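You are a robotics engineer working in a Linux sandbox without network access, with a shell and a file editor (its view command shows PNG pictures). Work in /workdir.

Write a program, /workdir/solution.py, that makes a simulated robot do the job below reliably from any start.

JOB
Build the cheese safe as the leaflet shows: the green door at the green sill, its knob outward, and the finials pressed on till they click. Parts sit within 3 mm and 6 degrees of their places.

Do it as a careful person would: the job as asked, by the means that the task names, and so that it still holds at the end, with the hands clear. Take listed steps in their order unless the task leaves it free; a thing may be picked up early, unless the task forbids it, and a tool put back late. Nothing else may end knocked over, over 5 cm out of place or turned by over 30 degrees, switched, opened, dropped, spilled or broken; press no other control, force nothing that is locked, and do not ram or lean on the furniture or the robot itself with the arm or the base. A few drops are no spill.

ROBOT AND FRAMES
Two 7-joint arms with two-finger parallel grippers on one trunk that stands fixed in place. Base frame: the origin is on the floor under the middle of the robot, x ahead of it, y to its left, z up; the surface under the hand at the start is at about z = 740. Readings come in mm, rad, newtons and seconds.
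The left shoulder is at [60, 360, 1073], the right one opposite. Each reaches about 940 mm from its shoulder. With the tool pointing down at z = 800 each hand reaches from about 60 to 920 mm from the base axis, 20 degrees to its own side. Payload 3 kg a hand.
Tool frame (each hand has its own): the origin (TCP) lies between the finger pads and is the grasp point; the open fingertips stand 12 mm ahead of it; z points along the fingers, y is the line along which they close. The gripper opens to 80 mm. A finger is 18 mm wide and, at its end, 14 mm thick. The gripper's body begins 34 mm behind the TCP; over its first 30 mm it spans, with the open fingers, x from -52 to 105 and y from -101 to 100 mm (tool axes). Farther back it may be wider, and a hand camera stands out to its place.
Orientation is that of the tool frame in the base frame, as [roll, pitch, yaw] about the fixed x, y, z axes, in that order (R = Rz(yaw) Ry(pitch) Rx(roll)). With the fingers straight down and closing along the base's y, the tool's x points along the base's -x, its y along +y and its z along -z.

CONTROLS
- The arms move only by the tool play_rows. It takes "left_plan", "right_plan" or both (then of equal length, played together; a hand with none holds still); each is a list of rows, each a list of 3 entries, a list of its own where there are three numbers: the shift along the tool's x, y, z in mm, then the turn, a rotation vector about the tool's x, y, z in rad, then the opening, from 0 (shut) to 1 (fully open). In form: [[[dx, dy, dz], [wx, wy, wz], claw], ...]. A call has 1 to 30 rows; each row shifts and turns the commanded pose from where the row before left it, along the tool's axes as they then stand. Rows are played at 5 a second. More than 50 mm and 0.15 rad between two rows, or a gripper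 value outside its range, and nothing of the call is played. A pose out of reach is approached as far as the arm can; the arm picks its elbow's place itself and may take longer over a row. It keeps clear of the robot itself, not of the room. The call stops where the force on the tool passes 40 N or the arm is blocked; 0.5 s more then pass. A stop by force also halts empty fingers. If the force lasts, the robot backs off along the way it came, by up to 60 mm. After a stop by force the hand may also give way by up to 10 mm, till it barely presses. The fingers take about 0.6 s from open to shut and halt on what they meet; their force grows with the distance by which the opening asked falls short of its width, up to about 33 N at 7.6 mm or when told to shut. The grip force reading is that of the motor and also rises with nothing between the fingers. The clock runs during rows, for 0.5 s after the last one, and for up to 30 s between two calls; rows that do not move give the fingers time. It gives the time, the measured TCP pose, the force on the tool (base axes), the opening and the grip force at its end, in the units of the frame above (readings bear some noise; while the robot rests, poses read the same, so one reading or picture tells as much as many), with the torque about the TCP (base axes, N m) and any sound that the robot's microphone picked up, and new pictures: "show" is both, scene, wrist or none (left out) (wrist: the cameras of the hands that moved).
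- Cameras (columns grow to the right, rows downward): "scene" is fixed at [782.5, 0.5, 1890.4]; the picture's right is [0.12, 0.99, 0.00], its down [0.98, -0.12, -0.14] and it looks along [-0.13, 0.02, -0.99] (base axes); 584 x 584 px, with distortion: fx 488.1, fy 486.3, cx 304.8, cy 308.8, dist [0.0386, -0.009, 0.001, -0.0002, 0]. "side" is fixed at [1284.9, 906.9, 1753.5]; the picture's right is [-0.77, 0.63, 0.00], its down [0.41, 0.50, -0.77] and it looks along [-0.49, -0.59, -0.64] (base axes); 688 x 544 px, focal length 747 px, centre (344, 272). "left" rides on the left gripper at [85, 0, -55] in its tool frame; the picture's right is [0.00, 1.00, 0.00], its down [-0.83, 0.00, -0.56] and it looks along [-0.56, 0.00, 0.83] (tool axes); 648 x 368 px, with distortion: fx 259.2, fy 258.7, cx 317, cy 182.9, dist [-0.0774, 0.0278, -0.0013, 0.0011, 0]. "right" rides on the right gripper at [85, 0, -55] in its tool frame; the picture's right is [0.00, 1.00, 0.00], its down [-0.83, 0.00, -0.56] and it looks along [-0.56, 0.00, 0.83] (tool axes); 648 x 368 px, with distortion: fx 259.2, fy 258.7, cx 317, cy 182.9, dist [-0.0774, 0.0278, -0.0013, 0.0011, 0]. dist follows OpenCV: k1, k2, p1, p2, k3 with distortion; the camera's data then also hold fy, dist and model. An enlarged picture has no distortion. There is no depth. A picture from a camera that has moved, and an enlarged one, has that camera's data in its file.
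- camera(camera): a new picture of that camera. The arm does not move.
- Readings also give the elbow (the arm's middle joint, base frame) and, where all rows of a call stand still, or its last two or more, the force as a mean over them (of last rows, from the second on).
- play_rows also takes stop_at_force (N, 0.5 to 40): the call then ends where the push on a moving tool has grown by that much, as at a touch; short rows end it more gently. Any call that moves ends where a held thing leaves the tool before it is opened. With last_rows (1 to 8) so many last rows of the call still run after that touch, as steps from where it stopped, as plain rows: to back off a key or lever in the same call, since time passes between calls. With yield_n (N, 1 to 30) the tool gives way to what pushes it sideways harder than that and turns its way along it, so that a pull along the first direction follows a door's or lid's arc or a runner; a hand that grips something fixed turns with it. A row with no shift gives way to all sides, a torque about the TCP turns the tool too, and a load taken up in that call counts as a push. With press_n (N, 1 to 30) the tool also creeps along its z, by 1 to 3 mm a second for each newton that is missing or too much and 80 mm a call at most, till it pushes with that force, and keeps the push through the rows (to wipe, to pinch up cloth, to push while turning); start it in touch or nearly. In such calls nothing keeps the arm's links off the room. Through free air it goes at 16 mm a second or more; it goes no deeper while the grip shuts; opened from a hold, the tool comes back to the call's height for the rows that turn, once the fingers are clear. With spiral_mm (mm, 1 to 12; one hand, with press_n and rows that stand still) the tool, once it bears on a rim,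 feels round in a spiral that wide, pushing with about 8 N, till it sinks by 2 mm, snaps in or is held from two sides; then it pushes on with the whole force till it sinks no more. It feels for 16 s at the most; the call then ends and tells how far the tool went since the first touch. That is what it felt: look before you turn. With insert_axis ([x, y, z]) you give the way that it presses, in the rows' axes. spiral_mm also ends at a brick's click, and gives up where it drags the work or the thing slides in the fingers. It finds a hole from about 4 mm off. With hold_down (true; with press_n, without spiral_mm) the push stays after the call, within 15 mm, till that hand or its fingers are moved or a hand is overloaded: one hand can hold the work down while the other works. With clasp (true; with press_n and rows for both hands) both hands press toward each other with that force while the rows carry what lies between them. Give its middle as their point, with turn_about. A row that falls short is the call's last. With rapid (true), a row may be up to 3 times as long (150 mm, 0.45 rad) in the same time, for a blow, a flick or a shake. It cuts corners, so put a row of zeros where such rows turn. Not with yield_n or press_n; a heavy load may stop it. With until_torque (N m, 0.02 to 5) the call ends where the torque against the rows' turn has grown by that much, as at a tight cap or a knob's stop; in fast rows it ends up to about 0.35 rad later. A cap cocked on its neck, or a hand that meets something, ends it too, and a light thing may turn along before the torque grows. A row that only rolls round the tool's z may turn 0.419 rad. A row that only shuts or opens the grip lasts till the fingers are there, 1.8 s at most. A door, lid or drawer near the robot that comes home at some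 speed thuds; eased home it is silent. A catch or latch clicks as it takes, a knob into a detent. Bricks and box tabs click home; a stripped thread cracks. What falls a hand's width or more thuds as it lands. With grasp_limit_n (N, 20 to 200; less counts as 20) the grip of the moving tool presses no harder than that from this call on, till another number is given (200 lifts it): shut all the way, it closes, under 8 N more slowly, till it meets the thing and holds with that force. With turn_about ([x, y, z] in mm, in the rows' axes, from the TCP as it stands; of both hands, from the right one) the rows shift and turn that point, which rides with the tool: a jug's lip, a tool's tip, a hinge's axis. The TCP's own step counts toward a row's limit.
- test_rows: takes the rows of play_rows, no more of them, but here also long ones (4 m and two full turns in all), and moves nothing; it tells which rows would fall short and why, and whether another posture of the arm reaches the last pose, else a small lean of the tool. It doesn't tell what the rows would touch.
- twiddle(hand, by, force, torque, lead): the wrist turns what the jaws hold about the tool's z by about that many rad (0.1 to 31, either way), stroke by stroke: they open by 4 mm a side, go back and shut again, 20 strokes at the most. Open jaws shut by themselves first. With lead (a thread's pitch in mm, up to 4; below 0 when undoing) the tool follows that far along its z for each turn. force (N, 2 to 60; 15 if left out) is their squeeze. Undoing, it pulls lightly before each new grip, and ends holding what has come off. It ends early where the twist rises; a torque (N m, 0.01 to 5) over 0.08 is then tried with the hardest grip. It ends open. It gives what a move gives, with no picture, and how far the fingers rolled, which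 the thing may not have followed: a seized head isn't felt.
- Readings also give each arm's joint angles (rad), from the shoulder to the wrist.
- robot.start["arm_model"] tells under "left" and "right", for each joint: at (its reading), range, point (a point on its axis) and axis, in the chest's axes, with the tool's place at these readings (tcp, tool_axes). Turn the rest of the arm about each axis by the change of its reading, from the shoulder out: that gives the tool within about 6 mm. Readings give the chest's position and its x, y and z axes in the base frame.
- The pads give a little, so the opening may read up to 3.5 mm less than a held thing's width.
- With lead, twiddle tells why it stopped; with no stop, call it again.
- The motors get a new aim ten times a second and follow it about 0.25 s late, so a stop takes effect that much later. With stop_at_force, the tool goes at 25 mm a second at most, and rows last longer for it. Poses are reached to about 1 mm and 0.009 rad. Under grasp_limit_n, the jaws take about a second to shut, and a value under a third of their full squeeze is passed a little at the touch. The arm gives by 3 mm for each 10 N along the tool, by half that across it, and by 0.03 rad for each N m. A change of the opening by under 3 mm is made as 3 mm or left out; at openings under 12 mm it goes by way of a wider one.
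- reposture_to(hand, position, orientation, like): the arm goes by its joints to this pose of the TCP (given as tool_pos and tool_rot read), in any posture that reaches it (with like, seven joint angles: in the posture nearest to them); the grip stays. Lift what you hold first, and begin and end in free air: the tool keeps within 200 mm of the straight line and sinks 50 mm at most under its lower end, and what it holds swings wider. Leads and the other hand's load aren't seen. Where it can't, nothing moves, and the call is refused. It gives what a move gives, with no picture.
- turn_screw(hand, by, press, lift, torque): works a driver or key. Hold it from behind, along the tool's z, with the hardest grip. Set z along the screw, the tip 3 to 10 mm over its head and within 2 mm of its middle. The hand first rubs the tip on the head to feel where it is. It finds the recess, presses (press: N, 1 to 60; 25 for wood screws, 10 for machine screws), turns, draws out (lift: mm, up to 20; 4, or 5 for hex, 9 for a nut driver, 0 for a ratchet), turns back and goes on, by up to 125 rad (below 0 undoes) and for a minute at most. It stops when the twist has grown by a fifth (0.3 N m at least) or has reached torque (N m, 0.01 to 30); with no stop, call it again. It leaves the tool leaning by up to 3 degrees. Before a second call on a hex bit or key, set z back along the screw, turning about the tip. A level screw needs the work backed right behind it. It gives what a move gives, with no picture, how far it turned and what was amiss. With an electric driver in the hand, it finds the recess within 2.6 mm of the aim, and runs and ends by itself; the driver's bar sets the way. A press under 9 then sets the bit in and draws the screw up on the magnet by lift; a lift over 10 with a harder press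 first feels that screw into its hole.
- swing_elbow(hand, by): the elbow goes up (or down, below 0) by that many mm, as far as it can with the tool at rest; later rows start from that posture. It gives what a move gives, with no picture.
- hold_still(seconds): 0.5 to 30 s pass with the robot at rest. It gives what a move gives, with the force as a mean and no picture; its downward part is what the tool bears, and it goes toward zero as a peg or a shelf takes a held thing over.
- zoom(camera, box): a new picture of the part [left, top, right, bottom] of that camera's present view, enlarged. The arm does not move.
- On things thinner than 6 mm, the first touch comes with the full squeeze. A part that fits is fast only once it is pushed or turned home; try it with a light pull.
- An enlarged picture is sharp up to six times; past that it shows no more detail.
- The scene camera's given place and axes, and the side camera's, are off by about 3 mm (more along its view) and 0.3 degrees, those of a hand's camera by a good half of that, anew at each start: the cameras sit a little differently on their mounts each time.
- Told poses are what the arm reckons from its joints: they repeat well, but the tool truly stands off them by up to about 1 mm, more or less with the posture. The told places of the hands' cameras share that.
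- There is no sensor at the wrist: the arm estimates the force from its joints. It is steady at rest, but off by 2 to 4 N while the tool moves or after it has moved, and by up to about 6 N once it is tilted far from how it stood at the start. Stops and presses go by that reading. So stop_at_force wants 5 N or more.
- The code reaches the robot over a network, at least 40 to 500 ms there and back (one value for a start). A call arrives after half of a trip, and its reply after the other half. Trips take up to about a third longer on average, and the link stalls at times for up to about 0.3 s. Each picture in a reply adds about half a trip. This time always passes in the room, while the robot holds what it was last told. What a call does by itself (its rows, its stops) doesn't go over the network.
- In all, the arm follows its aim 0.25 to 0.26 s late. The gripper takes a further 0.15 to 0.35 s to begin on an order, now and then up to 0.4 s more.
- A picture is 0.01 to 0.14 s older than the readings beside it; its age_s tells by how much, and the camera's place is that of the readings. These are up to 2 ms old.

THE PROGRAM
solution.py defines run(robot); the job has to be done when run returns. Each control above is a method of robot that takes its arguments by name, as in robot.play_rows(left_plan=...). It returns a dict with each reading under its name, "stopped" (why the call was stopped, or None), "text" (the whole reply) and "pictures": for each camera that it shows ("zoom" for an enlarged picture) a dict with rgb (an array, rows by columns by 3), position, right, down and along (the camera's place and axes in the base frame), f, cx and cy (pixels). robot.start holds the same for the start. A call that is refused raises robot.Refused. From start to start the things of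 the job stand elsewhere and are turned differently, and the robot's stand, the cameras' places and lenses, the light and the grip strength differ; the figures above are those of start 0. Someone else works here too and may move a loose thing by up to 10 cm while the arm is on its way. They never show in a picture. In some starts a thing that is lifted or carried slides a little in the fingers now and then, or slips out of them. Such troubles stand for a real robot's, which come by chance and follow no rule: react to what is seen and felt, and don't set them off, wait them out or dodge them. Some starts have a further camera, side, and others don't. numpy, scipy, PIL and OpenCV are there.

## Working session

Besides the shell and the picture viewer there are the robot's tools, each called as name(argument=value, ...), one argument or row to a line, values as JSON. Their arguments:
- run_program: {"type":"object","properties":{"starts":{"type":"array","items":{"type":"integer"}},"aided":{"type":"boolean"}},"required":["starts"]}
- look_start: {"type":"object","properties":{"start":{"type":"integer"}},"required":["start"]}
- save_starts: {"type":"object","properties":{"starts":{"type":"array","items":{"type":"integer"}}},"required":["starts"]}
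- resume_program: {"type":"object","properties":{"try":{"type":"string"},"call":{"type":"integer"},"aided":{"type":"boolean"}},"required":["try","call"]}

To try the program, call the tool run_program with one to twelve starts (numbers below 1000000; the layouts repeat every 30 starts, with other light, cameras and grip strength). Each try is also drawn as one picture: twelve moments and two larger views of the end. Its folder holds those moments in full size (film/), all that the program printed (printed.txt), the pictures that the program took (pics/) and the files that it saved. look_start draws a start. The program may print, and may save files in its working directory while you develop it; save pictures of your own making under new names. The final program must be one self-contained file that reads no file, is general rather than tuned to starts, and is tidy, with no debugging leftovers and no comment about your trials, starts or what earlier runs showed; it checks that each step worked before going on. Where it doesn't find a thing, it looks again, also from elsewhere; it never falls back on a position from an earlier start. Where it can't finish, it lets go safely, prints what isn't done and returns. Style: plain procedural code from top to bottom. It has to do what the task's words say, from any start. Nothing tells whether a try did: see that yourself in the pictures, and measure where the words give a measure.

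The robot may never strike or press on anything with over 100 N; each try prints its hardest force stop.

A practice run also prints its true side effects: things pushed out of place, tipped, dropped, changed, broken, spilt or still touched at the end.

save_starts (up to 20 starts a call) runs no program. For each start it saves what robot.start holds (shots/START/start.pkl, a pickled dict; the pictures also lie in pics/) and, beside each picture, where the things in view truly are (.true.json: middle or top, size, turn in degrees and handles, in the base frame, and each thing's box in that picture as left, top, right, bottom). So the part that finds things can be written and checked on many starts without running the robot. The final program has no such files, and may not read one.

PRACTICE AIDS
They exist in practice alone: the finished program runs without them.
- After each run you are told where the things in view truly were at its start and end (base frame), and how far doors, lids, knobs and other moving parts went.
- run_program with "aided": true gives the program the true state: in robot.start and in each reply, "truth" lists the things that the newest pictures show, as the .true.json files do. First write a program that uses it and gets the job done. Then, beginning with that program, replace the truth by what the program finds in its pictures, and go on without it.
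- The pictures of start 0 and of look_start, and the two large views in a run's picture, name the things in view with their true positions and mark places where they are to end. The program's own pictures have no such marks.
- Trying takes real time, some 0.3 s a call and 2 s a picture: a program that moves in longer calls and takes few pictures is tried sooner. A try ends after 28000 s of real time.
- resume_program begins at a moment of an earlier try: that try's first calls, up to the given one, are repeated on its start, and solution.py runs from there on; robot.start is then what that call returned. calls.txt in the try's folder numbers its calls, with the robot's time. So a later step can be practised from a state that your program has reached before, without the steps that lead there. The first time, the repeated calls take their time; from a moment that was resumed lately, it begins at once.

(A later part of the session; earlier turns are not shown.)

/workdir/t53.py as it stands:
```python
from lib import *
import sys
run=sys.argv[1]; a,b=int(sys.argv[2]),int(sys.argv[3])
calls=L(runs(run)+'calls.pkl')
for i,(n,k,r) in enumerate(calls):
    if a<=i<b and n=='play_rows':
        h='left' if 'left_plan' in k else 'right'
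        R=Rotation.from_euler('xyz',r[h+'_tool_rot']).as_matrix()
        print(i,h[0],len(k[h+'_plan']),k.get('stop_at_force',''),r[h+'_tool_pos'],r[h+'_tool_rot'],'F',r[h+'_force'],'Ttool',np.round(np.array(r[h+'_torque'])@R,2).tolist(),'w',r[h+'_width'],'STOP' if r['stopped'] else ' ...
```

```bash
cd /workdir && sed -n '/plan roof/,$p' runs/035_start16/log.txt | grep -v "^    fit\|green\|finial_in" | cut -c1-420 | head -50
```

```text
#313 t584 plan roof: left c0.9 to set_in [642.0, -73.0] h32 tilt 15/15 yaw -180/-89 q[0.1, 0.3, 0.1, 1.6, 0.0, 1.5, -2.9] w26
      true#318 finial [790, 308, 764] -72 t90
      true#320 roof [680, 202, 794] 85 t4; finial [995, 109, 757] 127 t5; finial [910, 120, 759] -16 t166; finial [865, 227, 757] 94 t89; finial [792, 307, 764] -75 t88
    #320 l [638.5, 205.7, 999.6] F[-0.9, 1.1, 1.0] w0.0 {} | stopped in row 6 (left hand): the held thing left the tool; the commanded pose is now the measured one
Taking stock again: the roof slipped out of the fingers
      true#321 roof [680, 201, 794] 85 t5; finial [995, 109, 756] 127; finial [879, 143, 752] 55 t90; finial [875, 265, 752] -68 t90
    find roof (0.26, 0.88)
    find roof (0.26, 0.88)
TRUTH at stock floor [642, -72, 752] 91; post [561, 7, 842] -89; post [722, -151, 842] 92; post [721, 9, 842] -179; post [563, -153, 842] -1; door [728, -70, 833] 90; panel [643, -153, 833] 1; panel [642, 9, 833] 1; panel [562, -72, 833] 91; roof [680, 201, 794] 85 t5; finial [995, 109, 756] 127; finial [879, 143, 752] 55 t90; finial [875, 265, 752] -68 t90; finial [792, 307, 764] -75 t88
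FOUND floor [641.4, -71.0, 764.0] y0.5 l0.0; rack [671.3, -343.7, 740.0] y0.2 l0.0; board [668.6, 205.9, 740.0] y0.1 l0.0; leaflet [406.0, 224.8, 740.0] y-0.6 l0.0; finial 1 [786.0, 315.0, 740.0] y0.0 l0.0; finial 2 [787.6, 114.5, 752.0] y0.0 l0.0; finial 3 [786.0, 177.0, 752.0] y0.0 l0.0; finial 4 [786.0, 237.0, 752.0] y0.0 l0.0; roof [679.3, 203.5, 766.9] y84.9 l4.7
Taking stock again: the finial 2 is not where it was
TRUTH at stock floor [642, -72, 752] 91; post [561, 7, 842] -89; post [722, -151, 842] 92; post [721, 9, 842] -179; post [563, -153, 842] -1; door [728, -70, 833] 90; panel [643, -153, 833] 1; panel [642, 9, 833] 1; panel [562, -72, 833] 91; roof [680, 201, 794] 85 t5; finial [995, 109, 756] 127; finial [879, 143, 752] 55 t90; finial [875, 265, 752] -68 t90; finial [792, 307, 764] -75 t88
FOUND floor [641.8, -71.7, 764.0] y0.7 l0.0; rack [671.4, -342.0, 740.0] y0.2 l0.0; board [668.4, 206.2, 740.0] y0.2 l0.0; leaflet [406.0, 224.8, 740.0] y-0.6 l0.0; finial 1 [786.0, 315.0, 740.0] y0.0 l0.0; finial 3 [786.0, 177.0, 752.0] y0.0 l0.0; finial 4 [786.0, 237.0, 752.0] y0.0 l0.0; roof [679.1, 203.8, 766.9] y85.0 l4.7; finial 2 [873.0, 144.0, 740.0] y0.0 l0.0
#371 t702 plan roof: left c0.6 to set_in [641.0, -72.0] h32 tilt 5/0 yaw -95/1 q[0.2, 0.3, 0.1, 1.7, -0.1, 1.2, -1.3] w26
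      true#377 finial [791, 310, 764] -71 t90
    #384 l [642.8, -72.3, 936.8] F[-1.9, -0.3, -1.1] w25.8 {'stop_at_force': 8} | stopped in row 12 (left hand): TOUCH
    LOWER roof True 
Taking stock again: the finial 3 is not where it was
TRUTH at stock floor [642, -72, 752] 91; post [561, 7, 842] -89; post [723, -151, 842] 92; post [721, 9, 842] -179; post [563, -153, 842] -1; door [728, -70, 833] 90; panel [643, -153, 833] 1; panel [642, 9, 833] 1; panel [562, -72, 833] 91; roof [642, -71, 931] -179; finial [995, 109, 756] 127; finial [879, 143, 752] 55 t90; finial [875, 265, 752] -68 t90; finial [791, 310, 764] -71 t90
FOUND floor [642.0, -71.1, 764.0] y0.9 l0.0; rack [669.9, -344.0, 740.0] y0.2 l0.0; board [668.9, 205.2, 740.0] y0.2 l0.0; leaflet [406.0, 224.8, 740.0] y-0.6 l0.0; finial 1 [775.5, 304.5, 764.0] y0.0 l90.0; finial 4 [786.0, 237.0, 752.0] y0.0 l0.0; finial 2 [873.0, 144.0, 740.0] y0.0 l0.0; finial 3 [876.0, 264.0, 740.0] y0.0 l0.0
#435 t805 plan finial 1: left c6.1 to set_down [666.0, 17.0] h16 tilt 10/80 yaw 18/-89 q[0.5, 0.5, -0.6, 1.4, 0.3, 1.5, 0.2] w24
    #448 l [667.1, 17.9, 931.3] F[-1.7, 0.8, 1.5] w22.4 {'stop_at_force': 8} | stopped in row 5 (left hand): TOUCH
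    LOWER finial 1 True 
#459 t854 plan finial 1: right c1.0 to set_in [723.0, -150.0] h17 tilt 0/0 yaw -30/-29 q[0.4, 0.4, 0.2, 1.6, -0.1, 1.2, 1.1] w24
    #472 r [721.5, -149.1, 934.3] F[-0.3, 1.5, 0.4] w23.6 {'stop_at_force': 8} | stopped in row 7 (right hand): TOUCH
    LOWER finial 1 True 
      true#475 post [561, 8, 842] -89
    #477 r [722.7, -148.8, 932.8] F[-1.3, 0.7, 13.4] w23.6 {} | heard: snap
#486 t898 plan finial 4: left c6.1 to set_down [666.0, 18.0] h16 tilt 10/80 yaw 19/-89 q[0.5, 0.5, -0.6, 1.4, 0.3, 1.5, 0.2] w24
Taking stock again: the finial 4 is not where it was
TRUTH at stock floor [642, -72, 752] 91; post [561, 7, 842] -89; post [722, -151, 842] 92; post [721, 9, 842] -179; post [563, -153, 842] -1; door [728, -70, 833] 90; panel [643, -153, 833] 1; panel [642, 9, 833] 1; panel [562, -72, 833] 91; roof [642, -71, 932] -179; finial [995, 109, 756] 127; finial [879, 143, 752] 55 t90; finial [875, 265, 752] -68 t90; finial [722, -151, 933] 108
FOUND floor [641.6, -71.2, 764.0] y0.7 l0.0; rack [671.4, -343.7, 740.0] y0.2 l0.0; board [668.4, 205.5, 740.0] y0.2 l0.0; leaflet [406.0, 224.8, 740.0] y-0.6 l0.0; finial 2 [865.0, 151.5, 752.0] y0.0 l90.0; finial 3 [890.7, 270.7, 752.0] y0.0 l90.0; finial 4 [993.0, 111.0, 740.0] y0.0 l0.0
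Taking stock again: no hand can look there
TRUTH at stock floor [642, -72, 752] 91; post [561, 7, 842] -89; post [722, -151, 842] 92; post [721, 9, 842] -179; post [563, -153, 842] -1; door [728, -70, 833] 90; panel [643, -153, 833] 1; panel [642, 9, 833] 1; panel [562, -72, 833] 91; roof [642, -71, 932] -179; finial [995, 109, 756] 127; finial [879, 143, 752] 55 t90; finial [875, 265, 752] -68 t90; finial [722, -151, 933] 108
FOUND floor [641.6, -71.0, 764.0] y0.6 l0.0; rack [670.4, -343.5, 740.0] y0.1 l0.0; board [669.1, 206.0, 740.0] y0.1 l0.0; leaflet [406.0, 224.8, 740.0] y-0.6 l0.0; finial 2 [866.5, 151.6, 752.0] y0.0 l90.0; finial 3 [890.6, 270.8, 752.0] y0.0 l90.0; finial 4 [993.0, 111.0, 740.0] y0.0 l0.0
Taking stock again: no hand can look there
TRUTH at stock floor [642, -72, 752] 91; post [561, 7, 842] -89; post [722, -151, 842] 92; post [721, 9, 842] -179; post [563, -153, 842] -1; door [728, -70, 833] 90; panel [643, -153, 833] 1; panel [642, 9, 833] 1; panel [562, -72, 833] 91; roof [642, -71, 932] -179; finial [995, 109, 756] 127; finial [879, 143, 752] 55 t90; finial [875, 265, 752] -68 t90; finial [722, -151, 933] 108
FOUND floor [641.8, -71.2, 764.0] y0.8 l0.0; rack [669.8, -343.8, 740.0] y0.1 l0.0; board [669.0, 205.1, 740.0] y0.2 l0.0; leaflet [406.0, 224.8, 740.0] y-0.6 l0.0; finial 2 [866.7, 150.9, 752.0] y0.0 l90.0; finial 3 [890.6, 270.6, 752.0] y0.0 l90.0; finial 4 [993.0, 111.0, 740.0] y0.0 l0.0
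Taking stock again: no hand can look there
TRUTH at stock floor [642, -72, 752] 91; post [561, 7, 842] -89; post [722, -151, 842] 92; post [721, 9, 842] -179; post [563, -153, 842] -1; door [728, -70, 833] 90; panel [643, -153, 833] 1; panel [642, 9, 833] 1; panel [562, -72, 833] 91; roof [642, -71, 932] -179; finial [995, 109, 756] 127; finial [879, 143, 752] 55 t90; finial [875, 265, 752] -68 t90; finial [722, -151, 933] 108
FOUND floor [642.0, -71.1, 764.0] y0.7 l0.0; rack [670.8, -343.7, 740.0] y0.1 l0.0; board [668.9, 205.7, 740.0] y0.1 l0.0; leaflet [406.0, 224.8, 740.0] y-0.6 l0.0; finial 2 [866.2, 151.0, 752.0] y0.0 l90.0; finial 3 [890.9, 270.6, 752.0] y0.0 l90.0; finial 4 [993.0, 111.0, 740.0] y0.0 l0.0
Taking stock again: no hand can look there
TRUTH at stock floor [642, -72, 752] 91; post [561, 7, 842] -89; post [722, -151, 842] 92; post [721, 9, 842] -179; post [563, -153, 842] -1; door [728, -70, 833] 90; panel [643, -153, 833] 1; panel [642, 9, 833] 1; panel [562, -72, 833] 91; roof [642, -71, 932] -179; finial [995, 109, 756] 127; finial [879, 143, 752] 55 t90; finial [875, 265, 752] -68 t90; finial [722, -151, 933] 108
FOUND floor [641.4, -71.1, 764.0] y0.5 l0.0; rack [670.4, -343.5, 740.0] y0.1 l0.0; board [668.9, 205.9, 740.0] y0.1 l0.0; leaflet [406.0, 224.8, 740.0] y-0.6 l0.0; finial 2 [865.6, 151.6, 752.0] y0.0 l90.0; finial 3 [890.6, 270.4, 752.0] y0.0 l90.0; finial 4 [993.0, 111.0, 740.0] y0.0 l0.0
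Taking stock again: no hand can look there
TRUTH at stock floor [642, -72, 752] 91; post [561, 7, 842] -89; post [722, -151, 842] 92; post [721, 9, 842] -179; post [563, -153, 842] -1; door [728, -70, 833] 90; panel [643, -153, 833] 1; panel [642, 9, 833] 1; panel [562, -72, 833] 91; roof [642, -71, 932] -179; finial [995, 109, 756] 127; finial [879, 143, 752] 55 t90; finial [875, 265, 752] -68 t90; finial [722, -151, 933] 108
FOUND floor [641.6, -71.0, 764.0] y0.8 l0.0; rack [669.9, -344.1, 740.0] y0.1 l0.0; board [668.7, 205.3, 740.0] y0.2 l0.0; leaflet [406.0, 224.8, 740.0] y-0.6 l0.0; finial 2 [865.9, 151.6, 752.0] y0.0 l90.0; finial 3 [890.7, 270.4, 752.0] y0.0 l90.0; finial 4 [993.0, 111.0, 740.0] y0.0 l0.0
Taking stock again: no hand can look there
Not in place: finial 2, finial 3, finial 4
calls 631 sim 1166.8 real 1367
```

```bash
cd /workdir && grep -h "^Taking stock again" runs/02[4-9]*/log.txt runs/03*/log.txt | sed 's/[0-9]//g' | cut -c21-90 | sort | uniq -c | sort -rn | head -20; grep -l "roof slipped" runs/*/log.txt; grep -B1 "^Taking.*slipped" runs/03*/log.txt | grep -o "runs/[^/]*\|#[0-9]* [lr] \[[^]]*\]\|the [a-z]* *[0-9]* slipped" | tr '\n' ' ' | sed 's/slipped/slipped\n/g' | awk '{$1=$1};1' | cut -c1-150; python t53.py 035_start16 300 321 | cut -c1-170 | tail -8
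```

```text
     33 the post  slipped out of the fingers
     28 there is no way to take the next part
     12 the panel  is not where it was
      9 the right hand did not get where it should: it fell short
      9 the panel  was not found
      8 the finial  is not where it was
      7 no hand reaches there
      6 the left hand did not get where it should: it fell short
      6 no hand can look there
      2 the leaflet was not found
      1 the roof slipped out of the fingers
      1 the right hand did not get where it should: stopped in row  (right han
      1 the post  would not go in
      1 the post  was not found
      1 the post  is not where it was
      1 the panel  would not go in
      1 the panel  does not sit in its place
      1 the floor is not where it was
      1 the fingers did not close on the finial 
      1 the door is not where it was
runs/035_start16/log.txt
runs/032_start10 #59 r [552.7, 72.6, 1110.4] runs/032_start10 the post 4 slipped
runs/032_start13 #119 r [687.8, -194.5, 959.6] runs/032_start13 the post 4 slipped
runs/033_start16 runs/033_start16 the post 4 slipped
runs/033_start16 #232 l [561.1, 9.8, 1108.5] runs/033_start16 the post 4 slipped
runs/034_start16 #80 r [752.7, -216.6, 1110.5] runs/034_start16 the post 4 slipped
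runs/035_start16 #320 l [638.5, 205.7, 999.6] runs/035_start16 the roof slipped

304 l 9  [639.0, 206.1, 849.7] [-3.142, 0.264, -0.004] F [-0.4, 1.7, 0.6] Ttool [-0.07, -0.12, 0.09] w 46.0 
306 l 3  [637.8, 206.0, 839.3] [-3.142, 0.264, -0.004] F [-1.7, 0.0, 1.1] Ttool [0.02, 0.13, 0.02] w 46.0 
307 l 13 10 [638.5, 206.1, 794.8] [-3.142, 0.264, -0.004] F [-2.2, 0.6, 0.3] Ttool [0.03, 0.14, 0.01] w 46.0 
308 l 2  [639.1, 206.0, 796.1] [-3.142, 0.262, -0.004] F [0.4, 0.5, 2.9] Ttool [0.0, -0.27, 0.01] w 25.8 
309 l 6  [639.1, 205.7, 819.1] [-3.142, 0.264, -0.004] F [-1.6, 0.8, -2.6] Ttool [-0.04, 0.0, -0.03] w 25.8 
310 l 6  [638.5, 205.7, 999.6] [3.14, 0.262, -0.002] F [-0.9, 1.1, 1.0] Ttool [-0.16, -0.05, -0.02] w 0.0 STOP
311 l 4  [638.4, 205.9, 1070.6] [3.14, 0.262, -0.002] F [-0.9, -0.2, -0.4] Ttool [0.04, 0.09, 0.06] w 79.8 
317 r 2  [369.7, -620.1, 1159.7] [-3.139, 0.52, -1.914] F [0.6, 0.8, -1.1] Ttool [-0.24, -0.16, -0.15] w 79.4 
```

```bash
cd /workdir && grep -o "true#[0-9]* .*" runs/035_start16/log.txt | grep "finial\|roof" | head -8 | cut -c1-200; grep -n "FOUND" runs/035_start16/log.txt | head -1 | cut -c1-500; cat runs/035_start16/printed.txt | head -20 | cut -c1-200; ls runs/035_start16
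```

```text
true#318 finial [790, 308, 764] -72 t90
true#320 roof [680, 202, 794] 85 t4; finial [995, 109, 757] 127 t5; finial [910, 120, 759] -16 t166; finial [865, 227, 757] 94 t89; finial [792, 307, 764] -75 t88
true#321 roof [680, 201, 794] 85 t5; finial [995, 109, 756] 127; finial [879, 143, 752] 55 t90; finial [875, 265, 752] -68 t90
true#377 finial [791, 310, 764] -71 t90
23:FOUND floor [704.5, -60.6, 764.0] y7.8 l0.0; roof [638.7, 205.5, 762.0] y0.0 l0.0; rack [670.7, -344.6, 740.0] y0.3 l0.0; board [669.9, 205.2, 740.0] y-0.0 l0.0; leaflet [406.0, 224.8, 740.0] y-0.6 l0.0; finial 1 [786.0, 315.0, 740.0] y0.0 l0.0; finial 2 [786.0, 117.0, 752.0] y0.0 l0.0; finial 3 [786.0, 177.0, 752.0] y0.0 l0.0; finial 4 [786.0, 237.0, 752.0] y0.0 l0.0
SWUNG panel 2 35 #165
SLID panel #169 s0.48 d[-0.0, 0.3, 5.7] r[-0.3, 0.5, 0.0] #169
SWUNG panel 3 20 #203
SWUNG panel 1 15 #242
SWUNG door 42 #283
Taking stock again: the roof slipped out of the fingers #320
Taking stock again: the finial 2 is not where it was #344
Taking stock again: the finial 3 is not where it was #396
Taking stock again: the finial 4 is not where it was #488
Taking stock again: no hand can look there #520
Taking stock again: no hand can look there #542
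Taking stock again: no hand can look there #564
Taking stock again: no hand can look there #586
Taking stock again: no hand can look there #608
Taking stock again: no hand can look there #630
Not in place: finial 2, finial 3, finial 4 #631
calls 631 sim 1166.8 real 1367 #631
calls.pkl
calls.txt
film
film.png
fits.pkl
log.txt
pics
printed.txt
solution.py
things1.pkl
things2.pkl
things3.pkl
things4.pkl
things5.pkl
things6.pkl
things7.pkl
things8.pkl
things9.pkl
```

```bash
cd /workdir && grep -H "passed\|40 N\|blocked" runs/03[1-5]*/log.txt | cut -c1-230 | sed 's/runs\///; s/log.txt://'
```

```text
031_start6/    #22 l [679.1, 81.1, 776.2] F[0.3, -1.6, -1.5] w63.9 {'stop_at_force': 6} | stopped in row 9 (left hand): the force on the tool passed its limit at 40 N (the readings are from after the stop); the comman
032_start9/    #147 l [369.4, 309.9, 1179.2] F[-0.4, -0.7, -1.2] w80.0 reposture_to | the left forearm leant on something, up to 100 N / stopped (left hand): the arm was blocked (forearm on something outside); the com
033_start16/    #381 l [375.0, 299.2, 1173.0] F[-1.0, 0.5, 1.9] w79.8 reposture_to | the left forearm leant on something, up to 67 N / hardest press of base, trunk or arm so far: 42 N / stopped (left hand): the arm wa
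033_start16/    #389 l [367.2, 286.6, 1168.8] F[-1.7, -1.1, -0.1] w79.8 reposture_to | the left forearm leant on something, up to 39 N / hardest press of base, trunk or arm so far: 42 N / stopped (left hand): the arm 
033_start16/    #396 l [366.5, 285.4, 1166.2] F[-0.7, 1.4, 0.6] w79.8 reposture_to | the left forearm leant on something, up to 40 N / hardest press of base, trunk or arm so far: 42 N / stopped (left hand): the arm wa
033_start16/    #408 l [365.3, 284.1, 1164.7] F[-2.2, 0.2, 0.9] w79.8 reposture_to | the left forearm leant on something, up to 36 N / hardest press of base, trunk or arm so far: 42 N / stopped (left hand): the arm wa
033_start19/    #223 l [591.8, 303.6, 795.0] F[-0.5, -2.8, 0.1] w26.0 {} | stopped in row 1 (left hand): the force on the tool passed its limit at 40 N (the readings are from after the stop); the commanded pose is now
033_start22/    #29 r [571.5, 34.7, 776.4] F[-2.0, 0.5, 3.0] w63.8 {} | stopped in row 9 (right hand): the force on the tool passed its limit at 40 N (the readings are from after the stop); the commanded pose is now t
034_start16/    #29 r [682.8, -60.3, 776.7] F[0.2, 2.1, 1.1] w63.8 {} | stopped in row 3 (right hand): the force on the tool passed its limit at 40 N (the readings are from after the stop); the commanded pose is now t
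034_start20/    #23 r [677.6, 29.7, 776.6] F[-0.7, 0.2, 1.0] w64.0 {} | stopped in row 3 (right hand): the force on the tool passed its limit at 40 N (the readings are from after the stop); the commanded pose is now t
035_start16/    #29 r [682.2, -61.1, 776.6] F[0.0, 1.9, -1.1] w63.8 {} | stopped in row 3 (right hand): the force on the tool passed its limit at 40 N (the readings are from after the stop); the commanded pose is now 
035_start16/    #35 r [682.1, -60.8, 776.6] F[0.2, 1.9, -0.6] w63.8 {} | stopped in row 2 (right hand): the force on the tool passed its limit at 40 N (the readings are from after the stop); the commanded pose is now 
```

```bash
cd /workdir && python t53.py 035_start16 14 44 | cut -c1-150; echo; python t53.py 031_start6 17 26 | cut -c1-150; echo;  python t53.py 033_start19 210 220 | cut -c1-150
```

```text
17 r 2  [369.9, -620.5, 1159.7] [-3.14, 0.527, -1.92] F [-0.1, 1.4, -1.1] Ttool [-0.19, -0.11, 0.03] w 63.8 
19 r 4  [685.1, -63.7, 965.0] [3.136, -0.002, -3.011] F [0.7, 0.8, -1.2] Ttool [0.11, 0.09, -0.17] w 63.8 
21 r 7  [682.6, -61.9, 791.2] [3.135, -0.002, -3.011] F [-0.1, 1.5, -0.6] Ttool [0.04, 0.04, -0.11] w 63.8 
22 r 9 6 [682.5, -61.4, 776.6] [3.136, -0.002, -3.011] F [-0.4, 1.9, -0.8] Ttool [0.01, 0.1, -0.19] w 63.8 STOP
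23 r 3  [682.5, -61.3, 776.5] [3.14, 0.0, -3.012] F [-1.6, 1.2, 2.6] Ttool [0.12, 0.11, -0.15] w 63.8 
24 r 3  [682.5, -61.3, 776.5] [3.14, 0.0, -3.012] F [-3.9, 0.1, 6.9] Ttool [0.13, 0.14, -0.14] w 64.2 
25 r 3  [682.5, -61.3, 776.5] [3.14, 0.0, -3.012] F [-5.7, -0.8, 10.8] Ttool [0.15, 0.17, -0.14] w 64.2 
26 r 3  [682.5, -61.3, 776.5] [3.14, 0.0, -3.012] F [-7.4, -1.7, 14.6] Ttool [0.17, 0.2, -0.13] w 64.2 
27 r 3  [682.5, -61.3, 776.5] [3.14, 0.0, -3.012] F [-9.5, -2.6, 18.4] Ttool [0.17, 0.24, -0.14] w 64.2 
28 r 13  [682.2, -61.1, 776.6] [3.14, 0.0, -3.014] F [0.0, 1.9, -1.1] Ttool [0.07, 0.02, -0.16] w 63.8 STOP
29 r 3  [682.3, -60.9, 776.5] [3.14, 0.0, -3.014] F [-1.6, 1.4, 3.0] Ttool [0.12, 0.07, -0.14] w 63.8 
30 r 3  [682.3, -60.9, 776.5] [3.14, 0.0, -3.014] F [-3.2, 0.2, 7.1] Ttool [0.12, 0.13, -0.15] w 63.8 
31 r 3  [682.3, -60.9, 776.5] [3.14, 0.0, -3.014] F [-5.3, -0.8, 11.0] Ttool [0.13, 0.14, -0.14] w 63.8 
32 r 3  [682.3, -60.9, 776.5] [3.14, 0.0, -3.014] F [-7.0, -2.0, 14.9] Ttool [0.12, 0.19, -0.17] w 63.8 
33 r 3  [682.3, -60.9, 776.5] [3.14, 0.0, -3.014] F [-8.9, -2.7, 18.7] Ttool [0.15, 0.21, -0.16] w 63.8 
34 r 13  [682.1, -60.8, 776.6] [3.14, 0.003, -3.016] F [0.2, 1.9, -0.6] Ttool [0.12, 0.08, -0.13] w 63.8 STOP
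35 r 3  [682.8, -60.6, 776.5] [3.14, 0.005, -3.016] F [-0.1, 1.2, 3.4] Ttool [0.12, 0.1, -0.14] w 63.8 
36 r 3  [682.8, -60.6, 776.5] [3.14, 0.003, -3.016] F [-3.5, -0.3, 7.8] Ttool [0.13, 0.18, -0.13] w 63.8 
37 r 3  [682.8, -60.6, 776.5] [3.14, 0.003, -3.016] F [-5.4, -1.2, 11.8] Ttool [0.15, 0.23, -0.13] w 63.8 
38 r 3  [682.8, -60.6, 776.5] [3.14, 0.002, -3.016] F [-7.2, -2.1, 15.4] Ttool [0.18, 0.28, -0.14] w 63.8 
39 r 3  [682.8, -60.6, 776.5] [3.14, 0.002, -3.016] F [-8.9, -3.2, 19.3] Ttool [0.16, 0.36, -0.13] w 63.8 
40 r 13  [618.7, -68.2, 776.6] [3.14, 0.007, -3.138] F [0.3, 1.1, 18.2] Ttool [0.46, 0.23, -0.31] w 63.8 
41 r 5  [615.7, -69.6, 801.4] [3.133, 0.0, 3.142] F [-0.5, 1.7, -0.7] Ttool [0.23, -0.02, -0.09] w 63.8 
42 r 5  [616.1, -68.8, 961.8] [3.133, 0.002, -3.14] F [-0.2, 1.0, -1.4] Ttool [0.07, -0.07, -0.13] w 63.8 

18 l 5  [677.3, 80.9, 965.4] [3.141, -0.003, 3.084] F [0.2, 0.0, 0.5] Ttool [-0.11, 0.09, -0.11] w 63.9 
20 l 7  [678.2, 81.2, 791.1] [-3.14, -0.003, 3.084] F [1.1, 0.4, -0.4] Ttool [-0.01, 0.23, -0.03] w 63.9 
21 l 9 6 [679.1, 81.1, 776.2] [3.141, -0.003, 3.084] F [0.3, -1.6, -1.5] Ttool [-0.17, -0.02, -0.13] w 63.9 STOP
22 l 3  [679.2, 81.0, 776.2] [3.141, -0.002, 3.086] F [-1.5, -0.9, 2.1] Ttool [-0.2, 0.0, -0.16] w 63.9 
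23 l 3  [679.8, 80.4, 776.1] [3.141, -0.002, 3.086] F [-2.4, -0.5, 5.9] Ttool [-0.16, 0.05, -0.14] w 63.9 
24 l 3  [679.8, 80.4, 776.1] [3.141, 0.0, 3.086] F [-3.0, 0.0, 9.4] Ttool [-0.16, 0.1, -0.14] w 63.9 
25 l 3  [679.8, 80.4, 776.1] [3.141, 0.0, 3.086] F [-4.9, 1.0, 13.2] Ttool [-0.17, 0.13, -0.14] w 63.9 

211 l 3  [588.7, 304.8, 839.1] [3.138, -0.265, -3.134] F [-0.1, 0.7, 3.2] Ttool [0.27, -0.15, 0.02] w 45.5 
212 l 13 10 [590.7, 303.9, 793.6] [-3.136, -0.269, 3.138] F [-0.5, -1.5, 2.4] Ttool [-0.02, -0.23, 0.07] w 45.5 
213 l 2  [591.8, 303.6, 795.0] [-3.138, -0.265, 3.14] F [-0.5, -2.8, 0.1] Ttool [-0.06, -0.08, 0.11] w 26.0 STOP
214 l 2  [592.0, 303.4, 795.0] [-3.138, -0.265, 3.14] F [-1.1, -2.9, 0.8] Ttool [-0.1, -0.41, -0.01] w 26.0 
215 l 6  [591.9, 304.1, 820.8] [-3.138, -0.265, 3.138] F [1.2, -2.0, -2.8] Ttool [-0.07, 0.04, 0.02] w 26.0 
216 l 5  [591.5, 304.3, 1000.8] [-3.138, -0.265, 3.14] F [1.1, -1.8, -2.4] Ttool [-0.04, -0.07, 0.01] w 26.0 
217 l 15  [580.4, 38.9, 1001.2] [3.142, -0.261, 3.014] F [-0.4, -2.0, -1.8] Ttool [-0.02, -0.22, 0.11] w 26.0 
219 l 2  [582.7, 37.7, 980.9] [-3.134, -0.27, 3.004] F [0.8, -1.0, -2.3] Ttool [0.05, -0.14, 0.02] w 26.0 
```

```bash
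cd /workdir && grep -n "SLID" runs/035_start25/log.txt runs/03[1-4]*/log.txt | grep -v post | cut -c1-130; awk '/plan panel|plan door/{p=1} p' runs/034_start16/log.txt | grep -v "^TRUTH\|^FOUND\|PROBE" | cut -c1-170 | grep -n -B12 -A6 -m1 "not where" ; ls runs/034_start16/*.pkl; sed -n '195,212p' runs/034_start16/calls.txt | cut -c1-150
```

```text
runs/031_start0/log.txt:108:SLID door #214 s0.36 d[-2.9, -0.1, -0.8] r[-0.0, -12.4, -0.2]
runs/031_start1/log.txt:119:SLID roof #237 s0.46 d[0.4, -0.1, 0.8] r[-0.6, 5.6, -0.2]
runs/031_start18/log.txt:116:SLID panel #269 s0.46 d[-0.2, 0.1, -0.2] r[0.1, 4.4, -0.1]
runs/032_start11/log.txt:120:SLID door #239 s0.42 d[-0.3, 0.7, 0.5] r[-0.0, -4.2, 0.0]
runs/033_start16/log.txt:173:SLID panel #390 s0.30 d[-5.2, 0.9, -1.6] r[-0.4, 10.7, 0.0]
runs/033_start20/log.txt:87:SLID panel #170 s0.28 d[8.6, -1.2, 3.6] r[-0.1, -0.4, 0.2]
runs/033_start20/log.txt:93:SLID panel #176 s0.34 d[4.7, 0.2, 3.6] r[0.2, -0.6, -0.3]
runs/033_start20/log.txt:133:SLID panel #251 s0.35 d[3.9, -0.7, 5.2] r[-0.2, 6.8, -0.3]
runs/034_start16/log.txt:111:SLID panel #214 s0.26 d[-2.1, -0.5, -2.4] r[0.6, 9.8, -0.2]
runs/034_start16/log.txt:181:SLID panel #409 s0.47 d[0.3, 0.2, 0.4] r[0.1, 4.4, 0.1]
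runs/034_start16/log.txt:233:SLID panel #512 s0.57 d[-0.4, 0.1, -0.3] r[0.0, 7.3, -0.1]
runs/034_start9/log.txt:102:SLID panel #169 s0.50 d[-0.1, 0.3, -0.3] r[0.0, 4.8, -0.0]
1-#196 t397 plan panel 1: right c1.1 to set_in [613.0, 8.0] h112 tilt 0/0 yaw 90/2 q[-0.0, -0.1, -0.0, 2.2, -0.0, 1.1, -1.7] w2
2-    fit42 panel* [56] s0.41 d[-1.3, -0.8, 0.0] r[-0.0, 0.0, -0.1] -> [565.0, -385.0, 752.0] y0.2 l0.0
3-    fit43 comb [57] s0.54 d[-0.4, 2.3, -0.0] r[0.0, 0.0, -0.0] -> [637.5, -69.0, 764.0] y1.5 l0.0
4-    fit44 comb [58] s0.59 d[1.5, -2.8, -0.1] r[0.0, -0.0, -0.0] -> [639.0, -71.7, 763.9] y1.5 l0.0
5-    fit45 panelH [57, 58] s0.22 d[1.0, 0.2, -2.4] r[0.7, -2.3, 0.3] -> [639.0, 8.4, 958.7] y-88.4 l2.4
6:Taking stock again: the panel 1 is not where it was
7-    fit46 comb [59] s0.58 d[-1.8, -0.8, -0.8] r[-0.0, 0.0, 0.0] -> [669.3, -344.5, 739.2] y0.3 l0.0
8-    fit47 comb [60] s0.57 d[0.1, -2.4, 1.1] r[0.0, -0.0, -0.0] -> [669.4, -346.9, 740.3] y0.3 l0.0
9-    fit48 panelH [59, 60] s0.26 d[-2.1, -0.5, -2.4] r[0.6, 9.8, -0.2] -> [567.8, -402.7, 945.7] y0.2 l10.1
10-SLID panel #214 s0.26 d[-2.1, -0.5, -2.4] r[0.6, 9.8, -0.2]
11-Taking stock again: the panel 1 is not where it was
12-    #216 r [567.1, -408.0, 926.8] F[0.4, 0.2, -0.8] w1.9 {'stop_at_force': 6} | stopped in row 6 (right hand): TOUCH
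runs/034_start16/calls.pkl
runs/034_start16/fits.pkl
runs/034_start16/things1.pkl
runs/034_start16/things10.pkl
runs/034_start16/things11.pkl
runs/034_start16/things3.pkl
runs/034_start16/things4.pkl
runs/034_start16/things5.pkl
runs/034_start16/things6.pkl
runs/034_start16/things7.pkl
runs/034_start16/things8.pkl
runs/034_start16/things9.pkl
195 396.9 s reposture_to
196 397.0 s test_rows
197 398.9 s play_rows
198 399.0 s zoom
199 400.4 s play_rows
200 403.7 s play_rows
201 405.1 s play_rows
202 406.9 s play_rows
203 408.6 s play_rows
204 412.2 s play_rows
205 413.2 s play_rows
206 413.3 s zoom
207 415.5 s reposture_to
208 415.5 s zoom
209 417.6 s play_rows
210 421.4 s play_rows
211 422.4 s play_rows
212 422.5 s zoom
```

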